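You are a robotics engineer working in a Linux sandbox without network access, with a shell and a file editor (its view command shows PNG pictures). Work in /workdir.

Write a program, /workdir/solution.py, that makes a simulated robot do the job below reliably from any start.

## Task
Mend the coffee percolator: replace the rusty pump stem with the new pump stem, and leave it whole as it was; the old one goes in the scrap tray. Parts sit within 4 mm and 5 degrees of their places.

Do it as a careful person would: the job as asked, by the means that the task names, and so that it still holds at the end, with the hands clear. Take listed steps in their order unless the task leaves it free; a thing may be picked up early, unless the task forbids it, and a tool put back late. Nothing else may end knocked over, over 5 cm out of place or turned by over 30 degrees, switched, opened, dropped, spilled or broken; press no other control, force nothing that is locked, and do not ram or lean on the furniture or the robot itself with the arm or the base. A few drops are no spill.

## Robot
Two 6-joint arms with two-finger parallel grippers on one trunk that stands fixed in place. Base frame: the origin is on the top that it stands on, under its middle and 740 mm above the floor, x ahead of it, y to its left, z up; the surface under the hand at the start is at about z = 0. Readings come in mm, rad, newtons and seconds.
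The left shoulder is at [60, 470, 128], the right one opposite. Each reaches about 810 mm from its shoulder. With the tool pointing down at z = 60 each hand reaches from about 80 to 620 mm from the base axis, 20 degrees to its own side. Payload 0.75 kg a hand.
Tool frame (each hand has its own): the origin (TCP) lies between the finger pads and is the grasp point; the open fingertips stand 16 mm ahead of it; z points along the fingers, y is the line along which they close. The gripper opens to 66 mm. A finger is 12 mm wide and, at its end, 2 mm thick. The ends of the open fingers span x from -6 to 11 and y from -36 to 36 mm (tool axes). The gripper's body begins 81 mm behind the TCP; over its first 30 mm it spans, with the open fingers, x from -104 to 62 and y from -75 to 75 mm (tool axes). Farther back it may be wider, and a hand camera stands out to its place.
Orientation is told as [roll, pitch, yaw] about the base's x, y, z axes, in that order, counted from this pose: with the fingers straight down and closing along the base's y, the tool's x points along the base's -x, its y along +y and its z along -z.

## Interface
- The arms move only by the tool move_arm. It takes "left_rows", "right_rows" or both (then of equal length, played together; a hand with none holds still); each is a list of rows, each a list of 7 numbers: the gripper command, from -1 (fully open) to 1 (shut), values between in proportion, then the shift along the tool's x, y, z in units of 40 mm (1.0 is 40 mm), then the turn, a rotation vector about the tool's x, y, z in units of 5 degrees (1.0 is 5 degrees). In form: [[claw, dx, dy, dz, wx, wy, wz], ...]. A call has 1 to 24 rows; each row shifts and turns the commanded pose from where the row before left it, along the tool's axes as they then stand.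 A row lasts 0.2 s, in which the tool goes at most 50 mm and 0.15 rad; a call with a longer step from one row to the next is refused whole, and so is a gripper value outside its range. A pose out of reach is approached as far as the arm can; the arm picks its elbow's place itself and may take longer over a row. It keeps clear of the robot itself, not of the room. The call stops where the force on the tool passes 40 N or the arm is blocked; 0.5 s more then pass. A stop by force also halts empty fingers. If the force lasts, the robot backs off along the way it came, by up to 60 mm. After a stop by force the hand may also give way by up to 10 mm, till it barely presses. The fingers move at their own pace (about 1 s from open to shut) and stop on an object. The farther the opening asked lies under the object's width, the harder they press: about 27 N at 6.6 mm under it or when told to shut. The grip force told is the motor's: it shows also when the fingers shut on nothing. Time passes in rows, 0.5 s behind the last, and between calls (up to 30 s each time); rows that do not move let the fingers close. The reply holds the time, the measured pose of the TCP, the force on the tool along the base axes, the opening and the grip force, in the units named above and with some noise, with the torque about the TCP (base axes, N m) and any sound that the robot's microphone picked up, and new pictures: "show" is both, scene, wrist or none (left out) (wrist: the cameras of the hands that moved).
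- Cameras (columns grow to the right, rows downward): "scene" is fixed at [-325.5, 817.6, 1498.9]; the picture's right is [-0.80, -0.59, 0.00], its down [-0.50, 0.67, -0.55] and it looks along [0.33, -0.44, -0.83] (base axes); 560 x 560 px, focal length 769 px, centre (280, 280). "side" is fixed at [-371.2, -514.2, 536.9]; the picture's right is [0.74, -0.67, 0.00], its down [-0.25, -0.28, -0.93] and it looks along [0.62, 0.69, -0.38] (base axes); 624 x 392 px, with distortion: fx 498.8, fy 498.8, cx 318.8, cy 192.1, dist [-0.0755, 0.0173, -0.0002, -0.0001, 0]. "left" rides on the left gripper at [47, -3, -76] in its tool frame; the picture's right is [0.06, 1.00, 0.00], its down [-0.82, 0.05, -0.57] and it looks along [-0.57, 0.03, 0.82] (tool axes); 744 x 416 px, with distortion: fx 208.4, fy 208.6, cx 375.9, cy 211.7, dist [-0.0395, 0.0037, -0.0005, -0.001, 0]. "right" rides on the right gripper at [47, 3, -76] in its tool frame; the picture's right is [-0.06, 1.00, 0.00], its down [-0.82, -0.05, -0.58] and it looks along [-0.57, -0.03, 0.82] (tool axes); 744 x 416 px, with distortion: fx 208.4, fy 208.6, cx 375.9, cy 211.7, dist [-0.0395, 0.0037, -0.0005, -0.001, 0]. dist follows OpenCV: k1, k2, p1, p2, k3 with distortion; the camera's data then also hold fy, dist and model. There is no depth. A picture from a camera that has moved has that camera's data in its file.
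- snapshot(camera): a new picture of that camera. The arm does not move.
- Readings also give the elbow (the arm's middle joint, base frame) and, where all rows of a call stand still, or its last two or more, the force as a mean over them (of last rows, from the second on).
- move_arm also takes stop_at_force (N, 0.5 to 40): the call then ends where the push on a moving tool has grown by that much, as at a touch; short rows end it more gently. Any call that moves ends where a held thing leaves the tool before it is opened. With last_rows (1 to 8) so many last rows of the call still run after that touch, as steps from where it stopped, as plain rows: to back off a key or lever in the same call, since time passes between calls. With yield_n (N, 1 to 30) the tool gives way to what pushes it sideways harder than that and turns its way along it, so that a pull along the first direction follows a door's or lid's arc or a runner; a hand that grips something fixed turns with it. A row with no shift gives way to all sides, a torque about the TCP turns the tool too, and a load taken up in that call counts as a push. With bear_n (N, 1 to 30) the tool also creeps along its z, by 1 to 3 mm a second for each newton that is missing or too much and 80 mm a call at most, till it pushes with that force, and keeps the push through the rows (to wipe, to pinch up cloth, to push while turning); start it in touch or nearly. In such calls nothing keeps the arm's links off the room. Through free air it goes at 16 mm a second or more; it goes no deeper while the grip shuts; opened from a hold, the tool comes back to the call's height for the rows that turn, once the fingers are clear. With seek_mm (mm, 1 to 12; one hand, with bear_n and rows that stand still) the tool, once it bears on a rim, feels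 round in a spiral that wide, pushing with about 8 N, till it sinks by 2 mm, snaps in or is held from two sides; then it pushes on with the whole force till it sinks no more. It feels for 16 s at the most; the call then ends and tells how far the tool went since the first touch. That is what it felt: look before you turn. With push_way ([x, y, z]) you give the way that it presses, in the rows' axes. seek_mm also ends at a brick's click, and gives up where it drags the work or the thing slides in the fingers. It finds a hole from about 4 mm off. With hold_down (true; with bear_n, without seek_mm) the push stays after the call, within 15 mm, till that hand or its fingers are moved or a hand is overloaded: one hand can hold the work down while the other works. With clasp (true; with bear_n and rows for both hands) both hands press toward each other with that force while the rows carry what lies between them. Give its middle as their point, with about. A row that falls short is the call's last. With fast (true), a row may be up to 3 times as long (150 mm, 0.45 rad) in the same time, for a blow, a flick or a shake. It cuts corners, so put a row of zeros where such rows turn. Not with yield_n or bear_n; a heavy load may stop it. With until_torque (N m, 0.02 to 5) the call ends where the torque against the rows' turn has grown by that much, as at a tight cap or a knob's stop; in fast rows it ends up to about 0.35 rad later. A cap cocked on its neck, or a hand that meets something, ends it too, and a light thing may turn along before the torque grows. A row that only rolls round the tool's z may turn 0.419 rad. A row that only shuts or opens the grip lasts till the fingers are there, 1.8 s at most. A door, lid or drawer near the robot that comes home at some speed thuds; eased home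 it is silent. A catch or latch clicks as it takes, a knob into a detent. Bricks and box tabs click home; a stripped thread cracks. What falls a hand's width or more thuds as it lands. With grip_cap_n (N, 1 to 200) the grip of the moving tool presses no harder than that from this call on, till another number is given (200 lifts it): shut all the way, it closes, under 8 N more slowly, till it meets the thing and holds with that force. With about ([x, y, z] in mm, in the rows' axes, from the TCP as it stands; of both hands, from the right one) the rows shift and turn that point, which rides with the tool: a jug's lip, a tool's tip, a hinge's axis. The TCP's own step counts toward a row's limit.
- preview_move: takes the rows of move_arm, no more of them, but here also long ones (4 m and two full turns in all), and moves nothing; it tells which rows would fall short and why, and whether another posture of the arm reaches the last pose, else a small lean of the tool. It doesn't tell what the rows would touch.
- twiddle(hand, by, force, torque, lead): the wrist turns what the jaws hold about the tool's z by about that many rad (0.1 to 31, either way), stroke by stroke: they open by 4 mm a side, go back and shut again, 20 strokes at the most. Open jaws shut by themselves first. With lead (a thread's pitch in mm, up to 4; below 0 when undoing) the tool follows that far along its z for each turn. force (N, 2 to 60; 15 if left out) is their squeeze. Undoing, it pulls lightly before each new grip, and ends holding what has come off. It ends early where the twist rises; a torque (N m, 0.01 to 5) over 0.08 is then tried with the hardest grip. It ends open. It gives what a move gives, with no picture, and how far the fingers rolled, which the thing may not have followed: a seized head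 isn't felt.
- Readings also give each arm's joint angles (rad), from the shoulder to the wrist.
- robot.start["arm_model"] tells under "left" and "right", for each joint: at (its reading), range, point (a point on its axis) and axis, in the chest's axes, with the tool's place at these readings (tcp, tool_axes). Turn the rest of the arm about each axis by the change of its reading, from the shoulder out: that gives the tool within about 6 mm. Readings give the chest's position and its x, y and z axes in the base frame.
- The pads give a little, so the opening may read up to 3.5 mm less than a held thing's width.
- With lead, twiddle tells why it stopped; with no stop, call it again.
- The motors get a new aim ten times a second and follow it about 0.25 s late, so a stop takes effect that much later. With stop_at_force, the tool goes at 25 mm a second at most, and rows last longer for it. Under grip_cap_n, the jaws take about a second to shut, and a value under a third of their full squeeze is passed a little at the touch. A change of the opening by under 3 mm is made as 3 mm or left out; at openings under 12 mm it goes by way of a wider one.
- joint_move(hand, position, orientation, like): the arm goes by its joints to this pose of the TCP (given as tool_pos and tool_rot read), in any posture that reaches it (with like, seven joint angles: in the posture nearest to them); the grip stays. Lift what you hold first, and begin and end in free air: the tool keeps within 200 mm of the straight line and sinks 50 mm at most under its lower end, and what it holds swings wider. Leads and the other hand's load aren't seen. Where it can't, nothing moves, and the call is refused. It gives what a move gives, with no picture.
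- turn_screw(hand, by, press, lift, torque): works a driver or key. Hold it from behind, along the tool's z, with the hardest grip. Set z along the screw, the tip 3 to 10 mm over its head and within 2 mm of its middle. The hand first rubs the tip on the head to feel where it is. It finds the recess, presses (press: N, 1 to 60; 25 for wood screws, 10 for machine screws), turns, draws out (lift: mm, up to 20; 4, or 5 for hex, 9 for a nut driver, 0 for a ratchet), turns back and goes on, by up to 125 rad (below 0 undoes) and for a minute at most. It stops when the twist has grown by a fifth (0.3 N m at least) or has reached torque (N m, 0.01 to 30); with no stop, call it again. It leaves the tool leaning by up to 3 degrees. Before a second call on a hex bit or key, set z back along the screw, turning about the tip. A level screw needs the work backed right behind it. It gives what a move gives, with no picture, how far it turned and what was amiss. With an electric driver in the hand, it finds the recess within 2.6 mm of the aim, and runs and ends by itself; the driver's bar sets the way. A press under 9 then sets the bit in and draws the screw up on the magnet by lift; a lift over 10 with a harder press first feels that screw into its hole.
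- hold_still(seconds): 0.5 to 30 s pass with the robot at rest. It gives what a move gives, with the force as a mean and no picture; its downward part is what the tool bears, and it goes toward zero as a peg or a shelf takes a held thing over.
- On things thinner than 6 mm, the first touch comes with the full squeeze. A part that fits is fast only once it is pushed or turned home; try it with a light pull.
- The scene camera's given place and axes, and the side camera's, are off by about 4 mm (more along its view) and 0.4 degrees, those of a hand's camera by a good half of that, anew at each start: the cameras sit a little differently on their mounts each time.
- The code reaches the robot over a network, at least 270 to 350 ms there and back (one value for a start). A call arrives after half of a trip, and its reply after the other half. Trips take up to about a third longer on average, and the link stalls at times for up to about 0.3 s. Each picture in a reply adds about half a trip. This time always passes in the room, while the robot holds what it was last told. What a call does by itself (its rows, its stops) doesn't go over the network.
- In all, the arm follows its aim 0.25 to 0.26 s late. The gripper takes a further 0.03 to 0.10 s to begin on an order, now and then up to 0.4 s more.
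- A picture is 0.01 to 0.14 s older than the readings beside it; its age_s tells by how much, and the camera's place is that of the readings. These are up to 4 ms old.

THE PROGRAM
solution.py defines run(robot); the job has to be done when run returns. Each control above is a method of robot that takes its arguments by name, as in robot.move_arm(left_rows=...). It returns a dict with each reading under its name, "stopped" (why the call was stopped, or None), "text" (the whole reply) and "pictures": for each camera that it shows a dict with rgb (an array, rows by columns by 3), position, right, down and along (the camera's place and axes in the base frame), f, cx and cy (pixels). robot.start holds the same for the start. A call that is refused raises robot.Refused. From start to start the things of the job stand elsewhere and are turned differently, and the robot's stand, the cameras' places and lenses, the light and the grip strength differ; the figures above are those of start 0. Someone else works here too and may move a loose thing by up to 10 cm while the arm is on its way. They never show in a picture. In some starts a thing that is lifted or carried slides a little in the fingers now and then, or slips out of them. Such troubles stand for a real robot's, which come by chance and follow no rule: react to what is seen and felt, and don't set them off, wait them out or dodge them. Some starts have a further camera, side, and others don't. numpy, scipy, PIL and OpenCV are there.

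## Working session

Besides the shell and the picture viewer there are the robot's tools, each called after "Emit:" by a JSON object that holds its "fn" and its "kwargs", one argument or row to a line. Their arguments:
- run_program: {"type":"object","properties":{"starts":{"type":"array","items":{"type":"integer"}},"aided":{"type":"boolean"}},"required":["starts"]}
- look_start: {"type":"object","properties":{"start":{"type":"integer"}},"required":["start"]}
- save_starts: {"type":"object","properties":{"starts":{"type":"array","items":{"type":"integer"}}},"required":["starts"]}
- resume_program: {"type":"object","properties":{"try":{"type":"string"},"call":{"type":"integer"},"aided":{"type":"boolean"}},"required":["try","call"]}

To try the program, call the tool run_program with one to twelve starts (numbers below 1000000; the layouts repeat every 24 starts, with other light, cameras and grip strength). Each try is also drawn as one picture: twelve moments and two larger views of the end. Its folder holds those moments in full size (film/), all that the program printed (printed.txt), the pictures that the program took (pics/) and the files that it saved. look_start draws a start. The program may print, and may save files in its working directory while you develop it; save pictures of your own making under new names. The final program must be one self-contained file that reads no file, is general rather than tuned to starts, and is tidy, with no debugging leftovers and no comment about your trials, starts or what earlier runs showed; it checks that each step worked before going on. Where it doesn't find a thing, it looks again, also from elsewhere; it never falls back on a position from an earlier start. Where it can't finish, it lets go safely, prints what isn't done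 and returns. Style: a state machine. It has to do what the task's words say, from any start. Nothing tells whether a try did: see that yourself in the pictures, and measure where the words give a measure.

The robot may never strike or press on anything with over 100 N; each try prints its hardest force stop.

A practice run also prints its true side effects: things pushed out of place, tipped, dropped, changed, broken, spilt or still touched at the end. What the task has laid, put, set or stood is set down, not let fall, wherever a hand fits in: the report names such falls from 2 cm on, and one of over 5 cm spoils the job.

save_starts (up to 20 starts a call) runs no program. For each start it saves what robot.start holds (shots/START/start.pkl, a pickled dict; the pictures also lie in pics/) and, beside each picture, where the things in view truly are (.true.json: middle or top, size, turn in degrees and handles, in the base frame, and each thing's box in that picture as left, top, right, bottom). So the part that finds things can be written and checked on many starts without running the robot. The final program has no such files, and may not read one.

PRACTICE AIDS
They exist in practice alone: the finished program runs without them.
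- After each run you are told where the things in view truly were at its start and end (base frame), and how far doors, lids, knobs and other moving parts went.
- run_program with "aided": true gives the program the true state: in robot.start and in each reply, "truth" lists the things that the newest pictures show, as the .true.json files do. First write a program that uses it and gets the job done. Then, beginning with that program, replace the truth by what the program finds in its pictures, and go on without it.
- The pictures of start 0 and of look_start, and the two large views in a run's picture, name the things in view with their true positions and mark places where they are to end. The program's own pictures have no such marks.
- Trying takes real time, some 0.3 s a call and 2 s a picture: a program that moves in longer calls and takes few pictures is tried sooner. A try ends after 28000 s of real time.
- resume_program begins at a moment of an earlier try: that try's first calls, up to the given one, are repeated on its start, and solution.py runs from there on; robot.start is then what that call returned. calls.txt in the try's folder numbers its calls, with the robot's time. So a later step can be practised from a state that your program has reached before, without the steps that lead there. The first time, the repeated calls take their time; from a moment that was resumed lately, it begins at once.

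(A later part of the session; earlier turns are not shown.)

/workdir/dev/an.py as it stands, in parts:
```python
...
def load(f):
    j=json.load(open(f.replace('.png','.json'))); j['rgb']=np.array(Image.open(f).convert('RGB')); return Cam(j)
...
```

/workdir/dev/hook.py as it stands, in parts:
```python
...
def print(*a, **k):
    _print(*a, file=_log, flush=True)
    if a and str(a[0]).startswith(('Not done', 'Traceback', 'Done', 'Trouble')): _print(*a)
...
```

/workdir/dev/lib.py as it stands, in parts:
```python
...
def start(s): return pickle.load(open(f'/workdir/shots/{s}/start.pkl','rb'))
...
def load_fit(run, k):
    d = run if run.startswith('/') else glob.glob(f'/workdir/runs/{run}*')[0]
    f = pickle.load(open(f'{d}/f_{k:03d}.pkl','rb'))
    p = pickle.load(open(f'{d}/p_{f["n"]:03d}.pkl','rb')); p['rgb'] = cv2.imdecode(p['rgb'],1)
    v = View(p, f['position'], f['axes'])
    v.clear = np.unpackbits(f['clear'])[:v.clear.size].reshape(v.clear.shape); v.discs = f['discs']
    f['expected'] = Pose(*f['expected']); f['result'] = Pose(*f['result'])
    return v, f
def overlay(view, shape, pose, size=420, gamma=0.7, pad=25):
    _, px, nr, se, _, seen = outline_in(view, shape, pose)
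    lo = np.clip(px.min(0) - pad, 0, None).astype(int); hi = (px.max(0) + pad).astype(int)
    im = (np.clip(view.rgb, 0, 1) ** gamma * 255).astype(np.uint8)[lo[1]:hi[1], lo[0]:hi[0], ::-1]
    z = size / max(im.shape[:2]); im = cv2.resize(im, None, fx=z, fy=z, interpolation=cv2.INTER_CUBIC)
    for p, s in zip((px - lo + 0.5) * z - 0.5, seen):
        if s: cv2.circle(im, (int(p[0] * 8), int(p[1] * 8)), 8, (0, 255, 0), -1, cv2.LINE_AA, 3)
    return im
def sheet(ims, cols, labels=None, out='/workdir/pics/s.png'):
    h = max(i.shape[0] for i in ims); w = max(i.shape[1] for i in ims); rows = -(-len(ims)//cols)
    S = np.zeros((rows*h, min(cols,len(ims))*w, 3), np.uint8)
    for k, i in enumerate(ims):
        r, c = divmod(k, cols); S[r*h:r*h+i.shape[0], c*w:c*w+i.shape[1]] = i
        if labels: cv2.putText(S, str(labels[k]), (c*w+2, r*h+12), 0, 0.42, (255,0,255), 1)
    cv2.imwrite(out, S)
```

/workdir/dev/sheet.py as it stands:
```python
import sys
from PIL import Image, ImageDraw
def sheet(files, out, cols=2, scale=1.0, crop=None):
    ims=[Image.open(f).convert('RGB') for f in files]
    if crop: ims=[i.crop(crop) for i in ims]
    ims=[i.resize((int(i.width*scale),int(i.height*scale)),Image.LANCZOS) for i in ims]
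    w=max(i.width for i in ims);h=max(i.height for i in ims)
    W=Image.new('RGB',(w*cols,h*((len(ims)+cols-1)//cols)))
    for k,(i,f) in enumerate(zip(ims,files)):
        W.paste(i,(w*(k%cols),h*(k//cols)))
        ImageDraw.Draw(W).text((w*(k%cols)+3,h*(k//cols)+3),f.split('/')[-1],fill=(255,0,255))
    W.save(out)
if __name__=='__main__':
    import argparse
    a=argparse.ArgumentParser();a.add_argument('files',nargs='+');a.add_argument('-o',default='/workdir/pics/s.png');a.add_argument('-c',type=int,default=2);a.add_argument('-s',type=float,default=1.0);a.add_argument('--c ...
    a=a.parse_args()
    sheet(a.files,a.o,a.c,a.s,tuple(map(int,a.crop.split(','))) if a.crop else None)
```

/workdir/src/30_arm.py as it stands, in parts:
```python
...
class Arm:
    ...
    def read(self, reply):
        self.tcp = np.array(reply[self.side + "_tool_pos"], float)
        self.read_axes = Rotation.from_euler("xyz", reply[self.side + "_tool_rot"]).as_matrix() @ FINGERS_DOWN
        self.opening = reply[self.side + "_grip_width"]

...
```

```bash
cd /workdir; for s in 0 1 2; do echo "== $s"; grep -n "" runs/009_start$s/log.txt | tail -n 22 | cut -c1-170 | grep -v TRUE| tail -n 15; done; echo == 3;  tail -n 8 runs/009_start3/log.txt | cut -c1-250;  for s in 4 5; do echo == $s;  tail -n 4 runs/009_start$s/log.txt | cut -c1-250; done;  echo == 6;  tail -n 19 runs/009_start6/log.txt | cut -c1-170;  echo == 7;  tail -n 14 runs/009_start7/log.txt | cut -c1-170; grep -h "put_in.*gap\|tip off" runs/009_*/log.txt
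```

```text
== 0
209:  c152 t236.5 r n2 tcp [ 172.7 -236.5   41.8] lag [0.3 1.1 6.4] F [0.6 1.4 5.5] w 55.9 skew [-0.   1.7 -0. ]
210:  c153 t238.2 r n2 tcp [ 171.8 -237.4   40.6] lag [-0.6  0.2  5.2] F [-0.1 -2.1  2.7] w 27.8 skew [-0.   1.7 -0. ]
211:  c154 t241.4 r n12 tcp [ 171.  -239.7  193.7] lag [-1.4 -2.1 -3.3] F [ 1.7  1.2 -8.1] w 27.8 skew [-0.   1.7 -0. ]
212:   #070 pic54 LID r5 sup 0.92 n 92 h 0 foot [ 172.2 -241.3  156.5] d [-0.4  1.2  1.6] lean [0.2 0.6]
214:>> put_in ['right', 'lid', 10]
215:  c156 t245.1 r n11 tcp [226.3  23.9 196.4] lag [-0.2 -2.7 -0.5] F [ -4.2 -16.2  -7.3] w 27.8 skew [ 0.4  1.8 -0.1]
216:   #071 pic55 LID r5 sup 0.71 n 71 h 0 foot [227.2  23.1 158.9] d [-0. -0. -0.] lean [0.  0.8]
217:   #072 pic55 POT r25 sup 0.79 n 28 h 0 foot [222.3  -7.8 -10.4] d [  7.1  -0.4 -13. ] lean [ 0. -0.]
218:  c158 t248.0 r n6 tcp [220.6  -2.4 166.2] lag [-1.   2.5 -6.5] F [ 5.4 16.8  2.6] w 27.8 skew [ 0.4  1.8 -0.1]
219:  c159 t249.1 r n1 tcp [219.9  -6.6 167.5] lag [-3.6  3.1 -2.9] F [ 3.9 17.4  5.3] w 27.8 skew [ 0.4  1.8 -0.1]
220:  c160 t250.3 r n2 tcp [219.9  -6.2 166.5] lag [-6.3  4.3  6.6] F [ 2.5 11.8  9.7] w 27.8 skew [ 0.4  1.8 -0.1]
221:   !! move_arm ['stopped in row 5 (right hand): the force on the tool changed']
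222:  c161 t252.1 r n12 tcp [218.6  -7.3 165.8] lag [0. 0. 0.] F [-3.2 -9.6 -5. ] w 27.8 skew [ 0.4  1.8 -0.1]
223:put_in lid before [ 2.4 -2.1 -9.5] gap 20.8
224:Not done: the lid did not go in
== 1
208:  c150 t251.7 r n2 tcp [ 222.8 -286.7   39.8] lag [-0.4  3.4  3.6] F [1.1 2.1 5.6] w 55.8 skew [-1.6 -1.7  0.3]
209:  c151 t253.4 r n2 tcp [ 222.8 -286.7   38.7] lag [-0.4  3.4  2.5] F [-1.4 -0.5  4.8] w 28.1 skew [-1.6 -1.7  0.3]
210:  c152 t256.6 r n12 tcp [ 221.9 -291.1  191.4] lag [-1.3 -1.  -5.6] F [-1.1  0.7 -8.3] w 28.1 skew [-1.6 -1.7  0.3]
211:   #070 pic54 LID r5 sup 1.00 n 101 h 0 foot [ 221.9 -291.9  153.2] d [-1.1 -1.1  0.9] lean [0.6 0.5]
213:>> put_in ['right', 'lid', 10]
214:  c154 t260.4 r n11 tcp [155.2 -40.5 192.1] lag [ 0.1 -3.6 -0.5] F [ -2.3 -13.7  -7.5] w 28.1 skew [-1.7 -1.8  0.3]
215:   #071 pic55 LID r5 sup 0.67 n 68 h 0 foot [155.8 -40.7 153.6] d [-0.7 -0.2  0.2] lean [-1.7  1. ]
216:   #072 pic55 POT r25 sup 0.79 n 26 h 0 foot [147.8 -72.3  -3.9] d [ 0.5  0.5 -0.3] lean [-0.  0.]
217:  c156 t263.3 r n5 tcp [148.9 -68.7 175.5] lag [ 0.5  0.5 -4.5] F [ 4.6 16.2  2.1] w 28.1 skew [-1.7 -1.8  0.3]
218:  c157 t264.4 r n1 tcp [147.7 -69.7 172. ] lag [-1.6  1.8 -4.6] F [ 3.3 16.1  1.8] w 28.1 skew [-1.7 -1.8  0.3]
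219:  c158 t265.5 r n1 tcp [151.2 -70.9 166.1] lag [-0.3  2.  -3.6] F [ 3.3 13.   2.2] w 28.1 skew [-1.7 -1.8  0.3]
220:   !! move_arm ['stopped in row 7 (right hand): the force on the tool changed']
221:  c159 t267.7 r n9 tcp [150.  -72.2 160.5] lag [0. 0. 0.] F [-2.5 -5.  -3.9] w 28.1 skew [-1.7 -1.8  0.3]
222:put_in lid before [-1.3 -0.4 -1. ] gap 7.4
223:Not done: the lid did not go in
== 2
213:   #070 pic54 LID r5 sup 0.87 n 88 h 0 foot [303.9 409.4 157.6] d [-0.   0.3  0.4] lean [ 0.5 -0.2]
215:>> put_in ['left', 'lid', 10]
216:  c157 t268.4 l n17 tcp [315.7 -11.6 192.1] lag [-0.3  1.1 -1.5] F [-10.8  20.9 -10.2] w 27.7 skew [ 1.7 -1.7 -0.3]
217:   #071 pic55 LID r5 sup 0.72 n 73 h 0 foot [315.1 -10.5 154.7] d [-0.   0.   0.1] lean [ 0.5 -1.2]
218:   #072 pic55 POT r25 sup 0.79 n 29 h 0 foot [300.   19.4  -1.7] d [0.9 0.1 0.1] lean [-0. -0.]
219:  c159 t271.3 l n5 tcp [301.2  17.  172.1] lag [  0.6  -1.  -10.2] F [ 10.3 -20.6   3.4] w 27.7 skew [ 1.7 -1.7 -0.3]
220:  c160 t272.5 l n1 tcp [299.6  17.7 174. ] lag [-0.2 -1.7 -9.7] F [ 10.4 -20.3   3.6] w 27.7 skew [ 1.7 -1.7 -0.3]
221:  c161 t273.5 l n1 tcp [299.9  19.4 165.6] lag [ -0.9  -0.9 -10.6] F [ 10.2 -21.8   3. ] w 27.7 skew [ 1.7 -1.7 -0.3]
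222:   !! move_arm ['stopped in row 8 (left hand): the force on the tool changed ']
223:  c162 t276.4 l n8 tcp [299.9  20.2 155.9] lag [0. 0. 0.] F [-0.2  0.6 -1.3] w 27.7 skew [ 1.7 -1.7 -0.3]
224:put_in lid before [ 0.7 -0.7  0.9] gap 1.4
225:  c163 t277.9 l n2 tcp [299.8  20.5 155.8] lag [-0.1  0.3 -0.1] F [ 2.  -3.3 -0.7] w 43.7 skew [ 1.7 -1.7 -0.3]
226:  c164 t279.6 l n4 tcp [298.9  22.6 207. ] lag [-1.   2.4 -4.7] F [-5.3  9.8 -6.6] w 43.7 skew [ 1.7 -1.7 -0.3]
227:   #073 pic56 LID r6 sup 0.90 n 118 h 0 foot [299.7  19.9 117.2] d [-0.3  0.6  0.9] lean [ 0.3 -0. ]
229:  c166 t283.7 l n13 tcp [288.  472.8 311.6] lag [-2.1  2.9 -6.4] F [-1.5  0.4 -8.4] w 65.6 skew [ 1.4 -1.8 -0.3]
== 3
  c150 t233.6 r n2 tcp [ 212.1 -246.2   66.6] lag [0.7 0.5 6.5] F [-0.4  1.9  5.3] w 56.0 skew [ 0.2  0.8 -0. ]
   #069 pic53 LID r6 sup 0.97 n 117 h 0 foot [ 211.1 -245.6    2.8] d [-0.2  0.1  0. ] lean [-0.1 -0.1]
  c152 t235.4 r n2 tcp [ 212.3 -245.8   52.2] lag [0.9 0.9 5.6] F [0.1 2.  5.6] w 56.0 skew [ 0.2  0.9 -0. ]
  c153 t236.6 r n2 tcp [ 210.6 -244.4   41.8] lag [0.5 2.2 5.6] F [1.9 1.1 5.3] w 56.0 skew [ 0.2  0.9 -0. ]
  c154 t238.2 r n2 tcp [ 210.1 -244.9   40.7] lag [-0.   1.7  4.5] F [3.8 1.6 2.3] w 27.7 skew [ 0.2  0.9 -0. ]
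   !! move_arm ['stopped in row 7 (right hand): the held thing left the tool; the commanded pose is now the measured one']
  c155 t240.7 r n12 tcp [ 207.8 -249.8  117.2] lag [0. 0. 0.] F [0.4 1.7 0.7] w 0.0 skew [ 0.2  0.9 -0. ]
Not done: the right arm was stopped: stopped in row 7 (right hand): the held thing left the tool; the commanded pose is now the measured one
== 4
   #067 pic51 LID r60 sup 1.00 n 140 h 0 foot [ 116.1 -227.7    1.7] d [-1.7 -0.  -0.5] lean [0.1 0. ]
  c148 t238.6 r n4 tcp [ 116.6 -224.5   91.3] lag [ 0.7 -2.9  7.9] F [ 0.6 -0.2  6. ] w 55.6 skew [ 2.6 -0.5 -0.5]
   #068 pic52 LID r14 sup 0.04 n 5 h 0 foot [  89.7 -222.1    1.7] d [-26.6   5.4  -0.1] lean [-0. -0.]
Not done: the lid is not where it was
== 5
   #043 pic35 BASKET r60 sup 0.99 n 192 h 170 foot [321.6 357.6  -0.5] d [-0.4 -0.6 -0.2] lean [-0.   0.1]
  c102 t169.3 l n3 tcp [320.1 356.7  92.3] lag [-1.4 -1.   5.2] F [ 1.7 -0.6  5.3] w 36.0 skew [-0.5 -1.5  0.1]
   #044 pic36 BASKET r14 sup 0.12 n 22 h 11 foot [310.4 356.4   8.1] d [-11.2  -1.3   8.6] lean [-2.  1.]
Not done: the basket is not where it was
== 6
   TRUE [('percopot', [289, -121, 63], 0), ('pumpstem', [139, -47, 213], 1), ('coffebask', [500, -232, 20], 0), ('percolid', [279, -348, 25], 0), ('rustystem', [311, 218,
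>> put_in ['right', 'new stem', 10]
  c100 t161.7 r n7 tcp [ 285.2 -112.   260.3] lag [-1.7 -1.1 -3.7] F [3.7 8.  3.4] w 8.1 skew [-5.3 -0.6  1.2]
   #039 pic34 STEM r5 sup 1.00 n 80 h 0 foot [ 283.9 -113.   157.6] d [-0.6 -0.8  3.3] lean [-0.8  0.2]
   #040 pic34 POT r25 sup 0.98 n 152 h 0 foot [ 289.  -110.9   -1.2] d [ 1.3 -0.8 -1.8] lean [ 0. -0.]
  c102 t164.1 r n4 tcp [ 291.8 -110.7  238.1] lag [-1.5 -1.4  4.9] F [2.6 4.8 5.2] w 8.1 skew [-5.3 -0.6  1.2]
   #041 pic35 STEM r5 sup 1.00 n 90 h 0 foot [ 290.  -110.1  135.9] d [-0.1 -0.1  0.8] lean [-0.8 -1.9]
   #042 pic35 POT r5 sup 0.96 n 167 h 0 foot [ 289.1 -111.7   -0.7] d [ 0.1 -0.7  0.4] lean [ 0. -0.]
  c104 t166.9 r n7 tcp [ 292.4 -108.7  185.6] lag [-1.5 -1.2  6.1] F [0.9 2.5 5.6] w 8.1 skew [-5.3 -0.6  1.2]
   #043 pic36 POT r5 sup 0.91 n 135 h 0 foot [ 289.5 -111.9    0.4] d [ 0.4 -0.2  1.2] lean [ 0. -0.]
  c106 t169.2 r n5 tcp [ 292.5 -109.4  150.6] lag [-1.7 -0.5  6.3] F [0.8 3.  5. ] w 8.1 skew [-5.3 -0.6  1.2]
   #044 pic37 POT r5 sup 0.99 n 119 h 0 foot [ 289.4 -111.7    0.6] d [-0.1  0.1  0.2] lean [ 0. -0.]
  c108 t171.2 r n3 tcp [ 292.7 -110.1  131.1] lag [-1.6 -0.4  6.4] F [1.1 2.4 5.1] w 8.1 skew [-5.3 -0.6  1.2]
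   #045 pic38 POT r5 sup 0.86 n 100 h 0 foot [ 289.5 -111.9    0. ] d [ 0.1 -0.2 -0.6] lean [ 0. -0.]
  c110 t172.9 r n2 tcp [ 293.1 -110.3  118.3] lag [-1.2 -0.4  6.5] F [0.6 1.2 5.1] w 8.1 skew [-5.3 -0.6  1.2]
   !! move_arm ['stopped in row 5 (right hand): the force on the tool changed']
  c111 t174.8 r n9 tcp [ 293.3 -109.5  111.9] lag [0. 0. 0.] F [-1.9 -1.8 -2.3] w 8.1 skew [-5.3 -0.6  1.2]
put_in new stem before [-1.4  0.2 -1.1] gap 5.7
Not done: the new stem did not go in
== 7
>> take ['left', 'new stem', 10]
  c72 t128.0 l n14 tcp [229.1   4.8 183.3] lag [3.6 1.3 1.3] F [ 0.2 -1.5  5.3] w 65.8 skew [ 2.7 -1.1 -0.4]
   #030 pic25 STEM r60 sup 1.00 n 115 h 0 foot [236.5  14.1  -0.8] d [11.  10.6 -0.8] lean [-0.2  0.3]
  c74 t130.2 l n3 tcp [233.   13.  143.5] lag [  1.2  -0.8 -11.8] F [  6.  -17.6   2.2] w 43.8 skew [ 2.7 -0.7 -0.4]
   #031 pic26 STEM r14 sup 1.00 n 111 h 0 foot [235.5  15.3  -0.9] d [-0.4  0.1 -0.2] lean [0.  0.1]
  c76 t132.2 l n2 tcp [235.   15.5 130.4] lag [  0.8  -0.6 -11.2] F [  5.9 -15.8   1.4] w 43.8 skew [ 2.7 -0.6 -0.4]
   #032 pic27 STEM r6 sup 1.00 n 117 h 0 foot [235.4  15.3  -1.3] d [-0.2 -0.2 -0.4] lean [-0. -0.]
  c78 t134.1 l n2 tcp [235.3  15.4 122.1] lag [ 1.  -0.5 -5.9] F [ 3.4 -9.9  2.9] w 43.8 skew [ 2.7 -0.6 -0.4]
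  c79 t135.6 l n3 tcp [235.1  16.  112. ] lag [0.7 0.1 0.5] F [ 0.8 -2.9  4.4] w 43.8 skew [ 2.7 -0.6 -0.4]
  c80 t136.8 l n1 tcp [235.5  14.9 107.2] lag [ 0.8 -0.3  2. ] F [ 1.  -1.3  4.8] w 43.8 skew [ 2.7 -0.6 -0.4]
  c81 t138.7 l n2 tcp [235.6  15.  106.8] lag [ 0.9 -0.2  1.6] F [-0.5 -1.   6.5] w 8.0 skew [ 2.7 -0.6 -0.4]
  c82 t141.9 l n12 tcp [236.   16.1 261.6] lag [ 1.3  0.9 -3.4] F [-6.  15.3 -8.9] w 8.4 skew [ 2.7 -0.6 -0.4]
   #033 pic28 STEM r5 sup 0.48 n 48 h 0 foot [237.7  16.6 142.8] d [  1.2  -0.9 -10.8] lean [-2.7  4.7]
Not done: the new stem is not in the hand as it was
put_in new stem before [ 2.  -1.1 -0.4] gap 1.3
tip offset [-0.6 -0.8  0. ]
put_in basket before [ 1.2 -1.2 -1.7] gap 0.6
tip offset [ 0.1 -0.1  0. ]
put_in spreader before [ 1.4  0.1 -1.5] gap 0.2
put_in lid before [ 2.4 -2.1 -9.5] gap 20.8
put_in new stem before [1.4 1.3 2.4] gap 0.9
tip offset [-1.4 -0.4  0. ]
put_in basket before [ 1.6  1.4 -1.8] gap -0.4
tip offset [-0.7 -2.   0. ]
put_in spreader before [ 1.2  2.4 -0.3] gap -0.3
put_in lid before [-1.3 -0.4 -1. ] gap 7.4
put_in new stem before [-0.1 -1.8 -5.5] gap 1.8
tip offset [-0.  -0.1  0. ]
put_in basket before [ 0.6 -0.4 -0.1] gap 0.5
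tip offset [1.  0.2 0. ]
put_in spreader before [-0.7 -1.  -1.6] gap 0.4
put_in lid before [ 0.7 -0.7  0.9] gap 1.4
put_in new stem before [-1.1 -1.1  0.1] gap 1.2
tip offset [-0.7 -1.2  0. ]
put_in basket before [-0.4  0.1 -0.1] gap -0.0
tip offset [-1.6 -0.8  0. ]
put_in spreader before [-1.   0.  -1.3] gap 0.2
put_in new stem before [-0.2  0.2  0.1] gap 0.6
tip offset [-1.7 -0.9  0. ]
put_in basket before [-0.5 -0.8 -1.5] gap 0.6
tip offset [0.1 0.8 0. ]
put_in spreader before [-0.1  0.2 -4.6] gap 1.2
put_in new stem before [ 0.5 -1.4  0. ] gap 3.5
tip offset [0.6 0.4 0. ]
put_in new stem before [-1.4  0.2 -1.1] gap 5.7
```

```bash
cd /workdir; cat > dev/z4.py <<'E'
import sys; sys.path.insert(0,'/workdir/dev')
from lib import *
ims=[]
for run,ks in (('009_start1',(70,71,72)),('009_start0',(71,72)),('009_start7',(33,))):
    for k in ks:
        v,f=load_fit(run,k); ims.append(overlay(v,globals()[f['shape']],f['result'],560))
sheet(ims,3)
E
python3 dev/z4.py; ls runs/009_start1/film; python3 dev/sheet.py -h 2>&1 | head -5
```

```text
00_0s.png
01_14s.png
02_37s.png
03_58s.png
04_75s.png
05_92s.png
06_119s.png
07_141s.png
08_167s.png
09_202s.png
10_240s.png
11_268s.png
usage: sheet.py [-h] [-o O] [-c C] [-s S] [--crop CROP] files [files ...]

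positional arguments:
  files
```

View /workdir/pics/s.png

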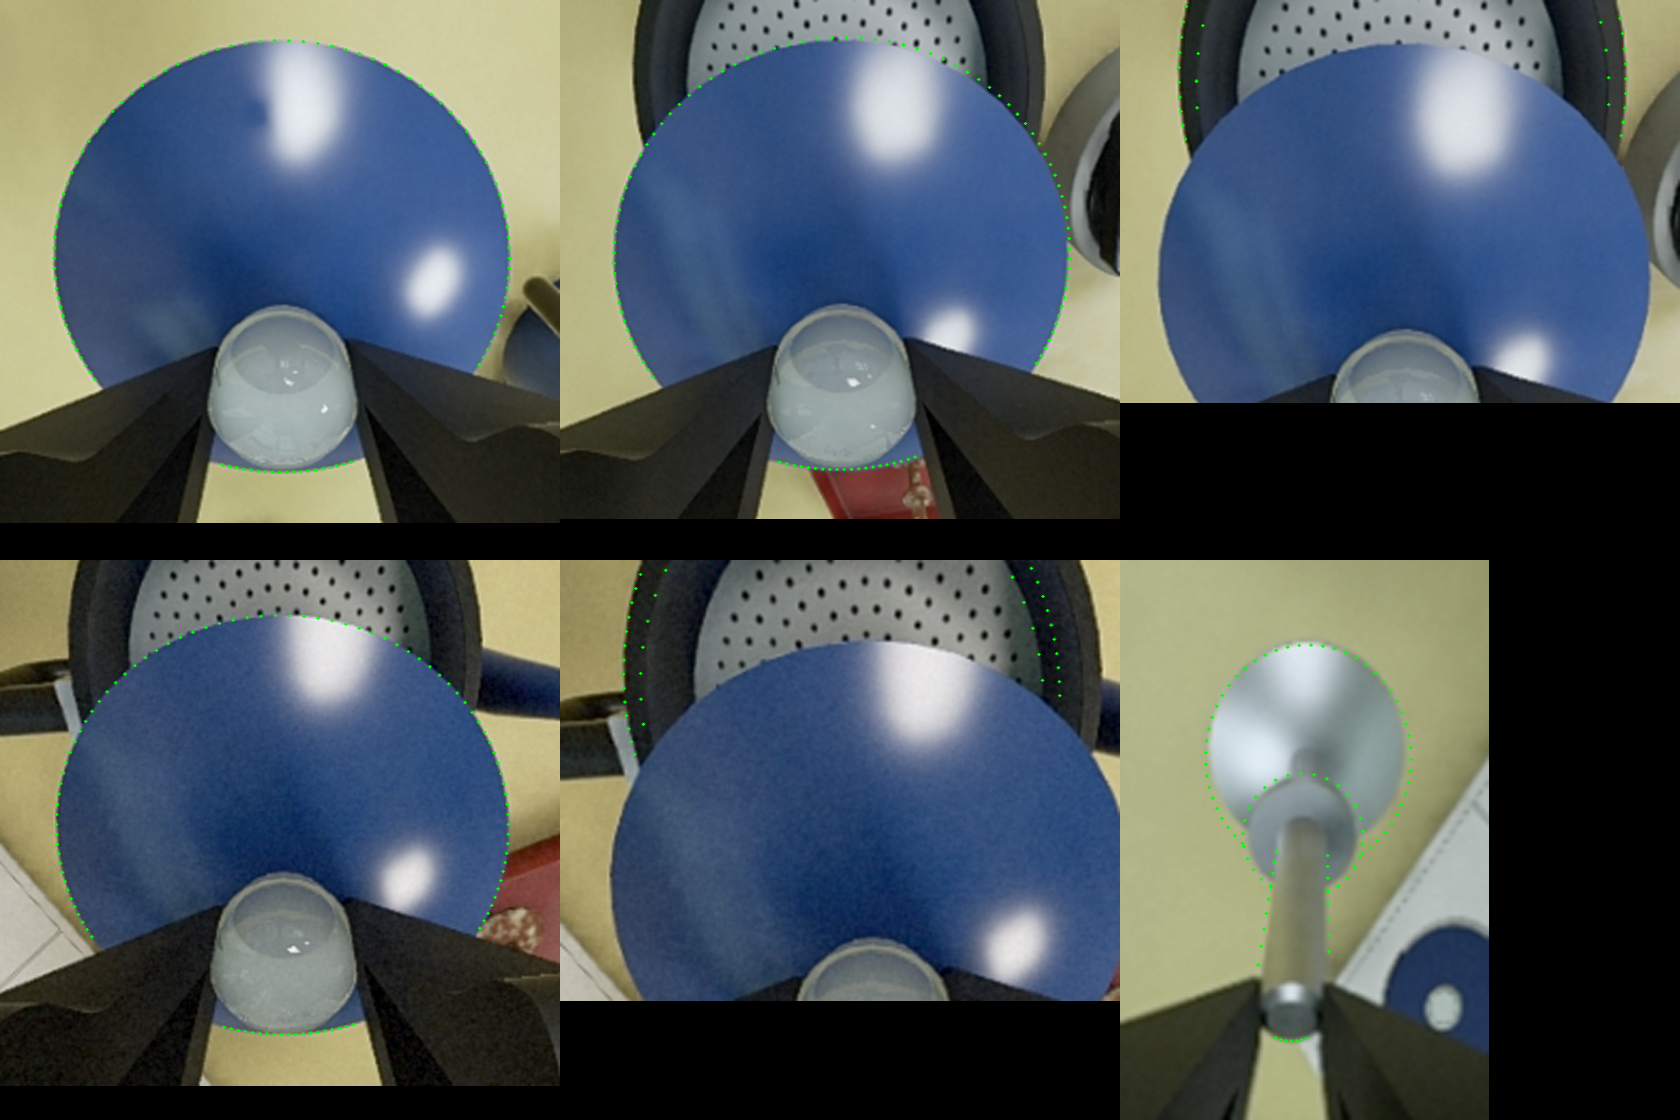

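```bash
cd /workdir; python3 - <<'E'
import re,glob,numpy as np,pickle
for d in sorted(glob.glob('runs/009_*')):
    L=open(d+'/log.txt').read().split('\n'); sk={'l':[], 'r':[]}; ws=[]; fz=[]; prev={}
    part=None
    for i,l in enumerate(L):
        m=re.match(r'\s+c\d+ t\S+ (\w) n\d+ tcp \[(.*?)\] lag \[(.*?)\] F \[(.*?)\] w (\S+) skew \[(.*?)\]',l)
        if m:
            a=m[1]; t,lag,F,s=[np.array(m[k].split(),float) for k in (2,3,4,6)]
            if abs(s).sum()>0: sk[a].append(s)
            if a in prev and t[2]<prev[a][2]-5 and '!!' not in L[i-1]: fz.append(F[2])
            prev[a]=t
            if i+1<len(L) and L[i+1].strip().startswith('#') and ' r5 ' in L[i+1] and 'POT' not in L[i+1]: ws.append(float(m[5]))
    print(d, {a:(np.min(v,0)[:2].tolist(),np.max(v,0)[:2].tolist()) for a,v in sk.items() if v}, 'Fz',np.percentile(fz,[0,10,50,90,100]).round(1), sorted(set(ws)))
s=pickle.load(open('shots/0/start.pkl','rb')); m=s['arm_model']['right']; print({k:np.round(v,2).tolist() for k,v in m.items()})
print(s.keys())
E
cat runs/009_start3/calls.txt | tail -5 | cut -c1-300
```

```text
runs/009_start0 {'l': ([-1.4, 0.8], [-1.1, 1.2]), 'r': ([-0.0, 1.5], [0.4, 2.4])} Fz [-6.7  3.5  5.   5.9  6.4] [8.1, 16.6, 18.9, 27.8]
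runs/009_start1 {'l': ([-3.7, -2.8], [0.2, -0.6]), 'r': ([-1.9, -1.9], [-1.3, -1.3])} Fz [-4.6  3.4  5.4  6.1  6.7] [8.2, 16.2, 16.5, 18.8, 28.1]
runs/009_start2 {'l': ([1.4, -1.9], [1.8, -1.5]), 'r': ([-0.7, -0.7], [2.0, 2.7])} Fz [-9.4  3.5  5.1  5.8  7.5] [8.2, 16.0, 18.2, 27.7, 27.9]
runs/009_start3 {'l': ([0.9, 2.3], [1.1, 2.8]), 'r': ([0.1, 0.7], [0.5, 1.4])} Fz [-5.4  3.8  4.9  5.6  5.9] [8.1, 15.9, 18.1, 27.8]
runs/009_start4 {'l': ([-1.7, -1.7], [2.7, -0.0]), 'r': ([2.5, -0.8], [3.1, -0.3])} Fz [-6.9  2.8  4.4  5.5  6.3] [8.3, 16.6, 19.0, 28.1]
runs/009_start5 {'l': ([-0.5, -2.1], [-0.1, -1.5]), 'r': ([-1.0, 0.8], [-0.7, 1.3])} Fz [-6.9  2.9  4.8  5.4  5.7] [8.1, 16.5, 18.9, 27.8]
runs/009_start6 {'l': ([1.1, -0.1], [1.3, 0.6]), 'r': ([-5.4, -0.6], [-3.9, -0.1])} Fz [-5.3  4.5  5.2  6.3  6.9] [7.9, 8.1, 16.3, 18.8, 27.9]
runs/009_start7 {'l': ([2.0, -1.1], [2.8, -0.6])} Fz [-4.5  2.5  4.8  6.   6.4] [8.0, 8.4, 16.4, 18.9, 28.0]
151 233.9 s snapshot
152 235.4 s move_arm
153 236.6 s move_arm
154 238.2 s move_arm
155 240.7 s move_armTraceback (most recent call last):
  File "<stdin>", line 14, in <module>
    return _wrapfunc(a, 'round', decimals=decimals, out=out)
    return _wrapit(obj, method, *args, **kwds)
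    result = getattr(arr, method)(*args, **kwds)
numpy._core._exceptions._UFuncOutputCastingError: Cannot cast ufunc 'multiply' output from dtype('float64') to dtype('bool') with casting rule 'same_kind'
```

```bash
cd /workdir; python3 - <<'E'
import re,glob,numpy as np,pickle
s=pickle.load(open('shots/0/start.pkl','rb')); print(s['arm_model']['right']); print(list(s.keys()))
for d,side in (('009_start1','l'),('009_start4','l'),('009_start2','r')):
    print(d)
    L=open(f'runs/{d}/log.txt').read().split('\n'); cur=None
    for l in L:
        m=re.match(r'\s+c\d+ t\S+ (\w)',l)
        if m: cur=m[1]; last=l
        if l.strip().startswith('#') and cur==side and ' r5 ' not in l: print(l[:110],'|',last.split('tcp')[1].split('lag')[0],last.split('skew')[1])
E
```

```text
{'at': [0.8875, 0.19897, 0.0, 1.18019, 0.00192, 1.77779, 0.88139], 'range': [[-3.05433, 3.05433], [-1.81514, 1.22173], [0.0, 0.0], [0.03491, 3.10669], [-3.05433, 3.05433], [-1.8326, 2.19911], [-3.05433, 3.05433]], 'point': [[60.0, -470.0, -48.0], [60.0, -470.0, 0.0], [60.0, -470.0, 0.0], [134.3, -378.7, 282.3], [258.3, -226.5, 320.4], [320.2, -150.3, 339.5], [319.1, -151.5, 234.7]], 'axis': [[0.0, 0.0, 1.0], [-0.7755, 0.6313, 0.0], [0.0, 0.0, 0.0], [-0.7755, 0.6313, 0.0], [0.6198, 0.7613, 0.1904], [-0.7757, 0.631, 0.0019], [-0.0112, -0.0107, -0.9999]], 'slides': [False, False, False, False, False, False, False], 'tcp': [318.1, -152.5, 139.7], 'tool_axes': [[-0.9999, -0.0057, 0.0105], [-0.0058, 0.9999, -0.0106], [-0.0104, -0.0107, -0.9999]]}
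['stopped', 'text', 'time', 'left_tool_pos', 'left_tool_rot', 'left_wrist_force', 'left_wrist_torque', 'left_grip_width', 'left_grip_force', 'left_joint angles', 'left_elbow', 'right_tool_pos', 'right_tool_rot', 'right_wrist_force', 'right_wrist_torque', 'right_grip_width', 'right_grip_force', 'right_joint angles', 'right_elbow', 'chest position', 'chest axes', 'pictures', 'arm_model']
009_start1
   #022 pic20 POT r60 sup 0.71 n 95 h 0 foot [139.6 -58.3   0.9] d [-7.7 14.7  4.7] lean [-0.1 -0.8] |  [150.2 -70.5 186.3]   [0. 0. 0.]
   #023 pic20 STEM_IN_POT r8 sup 0.97 n 71 h 0 foot [131.9 -63.7   5.2] d [-7.5 -2.9  0.4] lean [ 3.7 -0.2] |  [150.2 -70.5 186.3]   [0. 0. 0.]
   #024 pic21 POT r14 sup 0.83 n 121 h 0 foot [133.3 -57.4   2.6] d [-6.1  3.4  1.8] lean [ 4.2 -1.4] |  [140.7 -65.9 156.2]   [ 0.2 -0.8 -0.1]
   #025 pic21 STEM_IN_POT r8 sup 1.00 n 73 h 0 foot [144.8 -66.6   6.4] d [ 0.3 -5.4  0.1] lean [-0.   1.5] |  [140.7 -65.9 156.2]   [ 0.2 -0.8 -0.1]
   #026 pic22 POT r6 sup 0.85 n 112 h 0 foot [144.1 -61.4   3.4] d [-0.4 -0.2  1.1] lean [0.1 0.1] |  [142.  -62.8 143.9]   [-3.6 -2.8  1.1]
   #027 pic22 STEM_IN_POT r8 sup 1.00 n 75 h 0 foot [145.  -66.6   7.5] d [ 0.6 -5.3  0.1] lean [-0.2  1.3] |  [142.  -62.8 143.9]   [-3.6 -2.8  1.1]
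   #029 pic24 STEM r12 sup 1.00 n 114 h 0 foot [158.5 178.7   6. ] d [-0.6 -2.  -0.9] lean [-0.6  2. ] |  [158.5 182.1 164.7]   [-3.7 -2.7  1.1]
009_start4
   #006 pic10 POT r60 sup 0.63 n 112 h 0 foot [171.5  16.5   0.5] d [17.  11.5 -2.4] lean [ 0. -0.] |  [154.7   8.3 197.8]   [0. 0. 0.]
   #007 pic10 SPREADER r6 sup 1.00 n 139 h 197 foot [168.6  18.9 104.8] d [-2.9  2.3  4.4] lean [-2.  -1.6] |  [154.7   8.3 197.8]   [0. 0. 0.]
   #008 pic11 POT r14 sup 0.99 n 155 h 0 foot [164.9  16.5   4.1] d [-6.5 -0.   3.6] lean [ 0. -0.] |  [164.5  13.  174.7]   [ 2.3 -1.1 -0.4]
   #009 pic11 SPREADER r6 sup 1.00 n 128 h 194 foot [164.9  16.4 104.1] d [-0.  -0.   0.1] lean [0. 0.] |  [164.5  13.  174.7]   [ 2.3 -1.1 -0.4]
   #010 pic12 POT r6 sup 0.87 n 136 h 0 foot [163.8  16.1   4.4] d [-1.1 -0.4  0.3] lean [ 0. -0.] |  [164.8  16.9 153.5]   [ 2.2 -1.1 -0.4]
   #011 pic12 SPREADER r6 sup 1.00 n 111 h 174 foot [163.8  16.  104.5] d [-0.  -0.   0.1] lean [ 0.  -0.1] |  [164.8  16.9 153.5]   [ 2.2 -1.1 -0.4]
   #013 pic14 SPREADER r12 sup 1.00 n 113 h 166 foot [365.5 116.7   0.8] d [-4.5  0.8  0.1] lean [ 0.3 -0.3] |  [367.4 123.4  49.5]   [ 2.2 -1.2 -0.4]
   #014 pic15 POT r60 sup 0.60 n 108 h 0 foot [167.6  15.2  -0.2] d [ 3.8 -0.9 -4.6] lean [-0. -0.] |  [165.5  17.1 188.2]   [ 2.2 -1.2 -0.4]
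   #015 pic15 BASKET r6 sup 1.00 n 189 h 163 foot [165.   16.7  64.5] d [-2.6  1.5  4.7] lean [0.  0.1] |  [165.5  17.1 188.2]   [ 2.2 -1.2 -0.4]
   #016 pic16 POT r14 sup 0.88 n 132 h 0 foot [163.8  16.1   4.7] d [-3.8  0.9  4.9] lean [ 0. -0.] |  [164.9  18.3 153.1]   [ 2.1 -1.1 -0.4]
   #017 pic16 BASKET r6 sup 1.00 n 151 h 153 foot [164.   16.   64.9] d [ 0.1 -0.1  0.2] lean [0.1 0. ] |  [164.9  18.3 153.1]   [ 2.1 -1.1 -0.4]
   #018 pic17 POT r6 sup 0.86 n 119 h 0 foot [163.4  16.    4.4] d [-0.5 -0.1 -0.3] lean [ 0. -0.] |  [163.8  15.6 129.8]   [ 2.1 -1.1 -0.4]
   #019 pic17 BASKET r6 sup 1.00 n 148 h 143 foot [163.6  15.8  64.4] d [ 0.2 -0.1  0.1] lean [-0.1  0. ] |  [163.8  15.6 129.8]   [ 2.1 -1.1 -0.4]
   #021 pic19 BASKET r12 sup 0.98 n 151 h 154 foot [290.1 393.4  -0.3] d [0.1 2.1 0.8] lean [-0.  -0.3] |  [285.9 394.2  80.5]   [ 2.2 -1.6 -0.4]
   #022 pic20 POT r60 sup 0.74 n 129 h 0 foot [160.5  11.7   1.5] d [-2.9 -4.2 -2.8] lean [3.6 1.5] |  [162.9  18.9 188.7]   [ 2.1 -1.1 -0.4]
   #023 pic20 STEM_IN_POT r8 sup 1.00 n 76 h 0 foot [176.6  23.1   6.1] d [4.3 6.4 0.5] lean [-3.6 -2.2] |  [162.9  18.9 188.7]   [ 2.1 -1.1 -0.4]
   #024 pic21 POT r14 sup 0.86 n 139 h 0 foot [174.4  21.5   3.7] d [2.1 4.8 2. ] lean [-3.7 -1.8] |  [167.5  15.4 166.9]   [-1.7 -0.4  0.3]
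   #025 pic21 STEM_IN_POT r8 sup 1.00 n 74 h 0 foot [164.   17.9   7.5] d [0.1 1.5 0.1] lean [-0.2  0. ] |  [167.5  15.4 166.9]   [-1.7 -0.4  0.3]
   #026 pic22 POT r6 sup 0.87 n 124 h 0 foot [163.2  15.5   4.5] d [-0.7 -0.9  1.1] lean [0.2 0.1] |  [162.9  18.4 138.1]   [ 2.3 -1.2 -0.4]
   #027 pic22 STEM_IN_POT r8 sup 0.95 n 74 h 0 foot [163.8  17.5   8.7] d [0.2 1.8 0.1] lean [-0.2 -0.1] |  [162.9  18.4 138.1]   [ 2.3 -1.2 -0.4]
   #029 pic24 STEM r12 sup 1.00 n 111 h 0 foot [223.  225.6   5.8] d [ 1.4  1.4 -1.2] lean [-0.3  0.2] |  [221.2 226.1 165.3]   [ 2.2 -1.6 -0.4]
   #043 pic35 BASKET r60 sup 0.75 n 134 h 140 foot [290.3 394.6  -0. ] d [0.3 1.7 0.3] lean [-1.6  0.6] |  [286.7 395.3 128.6]   [ 2.5 -1.7 -0.4]
   #044 pic36 BASKET r14 sup 0.98 n 161 h 157 foot [287.5 394.4  -0.3] d [ 0.7 -1.6 -0.2] lean [ 1.5 -0.7] |  [288.8 395.9  90.3]   [ 2.5 -0.  -0.4]
   #045 pic37 BASKET r6 sup 1.00 n 146 h 139 foot [290.  392.2  -0.1] d [ 0.1 -1.   0.1] lean [0.1 0.2] |  [289.5 394.   65.2]   [ 2.7 -1.6 -0.5]
   #048 pic39 POT r25 sup 1.00 n 94 h 0 foot [165.9  16.2   5.2] d [11.3 11.   3.3] lean [ 0. -0.] |  [156.3   9.  194.2]   [ 2.1 -1.2 -0.4]
   #053 pic42 POT r6 sup 0.85 n 117 h 0 foot [163.5  15.7   4.6] d [-1.4 -0.5  0.2] lean [ 0. -0.] |  [164.7  20.9 135.7]   [ 2.1 -1.2 -0.4]
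   #054 pic42 BASKET r6 sup 1.00 n 142 h 145 foot [163.6  16.4  64.7] d [0.1 0.7 0.1] lean [0.  0.1] |  [164.7  20.9 135.7]   [ 2.1 -1.2 -0.4]
   #055 pic43 SPREADER r60 sup 1.00 n 140 h 198 foot [367.4 117.8   0.6] d [ 1.7  1.5 -0.3] lean [ 0.  -0.1] |  [367.4 121.6 129.6]   [ 2.2 -1.6 -0.4]
   #056 pic44 SPREADER r14 sup 1.00 n 123 h 190 foot [366.3 116.6   1.1] d [-1.2 -1.   0.5] lean [-0.   0.1] |  [367.1 118.2  70.5]   [ 2.3 -1.7 -0.4]
   #057 pic45 SPREADER r6 sup 1.00 n 113 h 172 foot [366.  116.2   1.1] d [-0.2 -0.5  0.1] lean [-0. -0.] |  [367.6 115.6  47. ]   [ 2.2 -1.6 -0.4]
   #060 pic47 POT r25 sup 1.00 n 73 h 0 foot [164.5  16.9   4.4] d [ 1.   1.2 -0.2] lean [ 0. -0.] |  [166.   22.8 178.3]   [ 2.  -1.1 -0.4]
   #065 pic50 POT r6 sup 0.88 n 127 h 0 foot [164.3  16.4   4.4] d [ 0.2  0.3 -0. ] lean [ 0. -0.] |  [164.4  19.7 154.5]   [ 2.  -1.1 -0.4]
   #066 pic50 SPREADER r6 sup 1.00 n 115 h 169 foot [164.7  17.9 104.5] d [0.4 1.5 0.1] lean [-0. -0.] |  [164.4  19.7 154.5]   [ 2.  -1.1 -0.4]
009_start2
   #030 pic25 STEM r60 sup 0.96 n 66 h 0 foot [ 275.9 -140.7    1.4] d [-2.1 -4.2  1.4] lean [-0.2  1. ] |  [ 279.4 -134.2  188. ]   [0. 0. 0.]
   #031 pic26 STEM r14 sup 1.00 n 107 h 0 foot [ 276.  -140.     1.6] d [ 1.  -2.4  0.3] lean [ 0.5 -4.3] |  [ 275.2 -136.4  158.9]   [-0.7 -0.7  0.2]
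   #032 pic27 STEM r6 sup 1.00 n 101 h 0 foot [ 279.6 -152.     3.2] d [ 2.2 -0.3  1. ] lean [0.2 0.1] |  [ 276.4 -149.6  126.6]   [ 2.   2.7 -0.5]
   #035 pic29 POT r25 sup 1.00 n 141 h 0 foot [289.4  21.6   1.9] d [-9.7  2.8  3.5] lean [-0.  0.] |  [300.7  19.6 259.4]   [ 2.   2.5 -0.5]
   #041 pic34 POT r6 sup 0.95 n 142 h 0 foot [290.7  21.4   2.8] d [ 0.3 -0.5 -0.3] lean [-0.   0.2] |  [289.2  20.7 157.5]   [ 2.   2.5 -0.5]
   #042 pic34 STEM_IN_POT r8 sup 1.00 n 76 h 0 foot [290.5  21.8   6.9] d [-0.1 -0.1  0.1] lean [ 0. -0.] |  [289.2  20.7 157.5]   [ 2.   2.5 -0.5]
```

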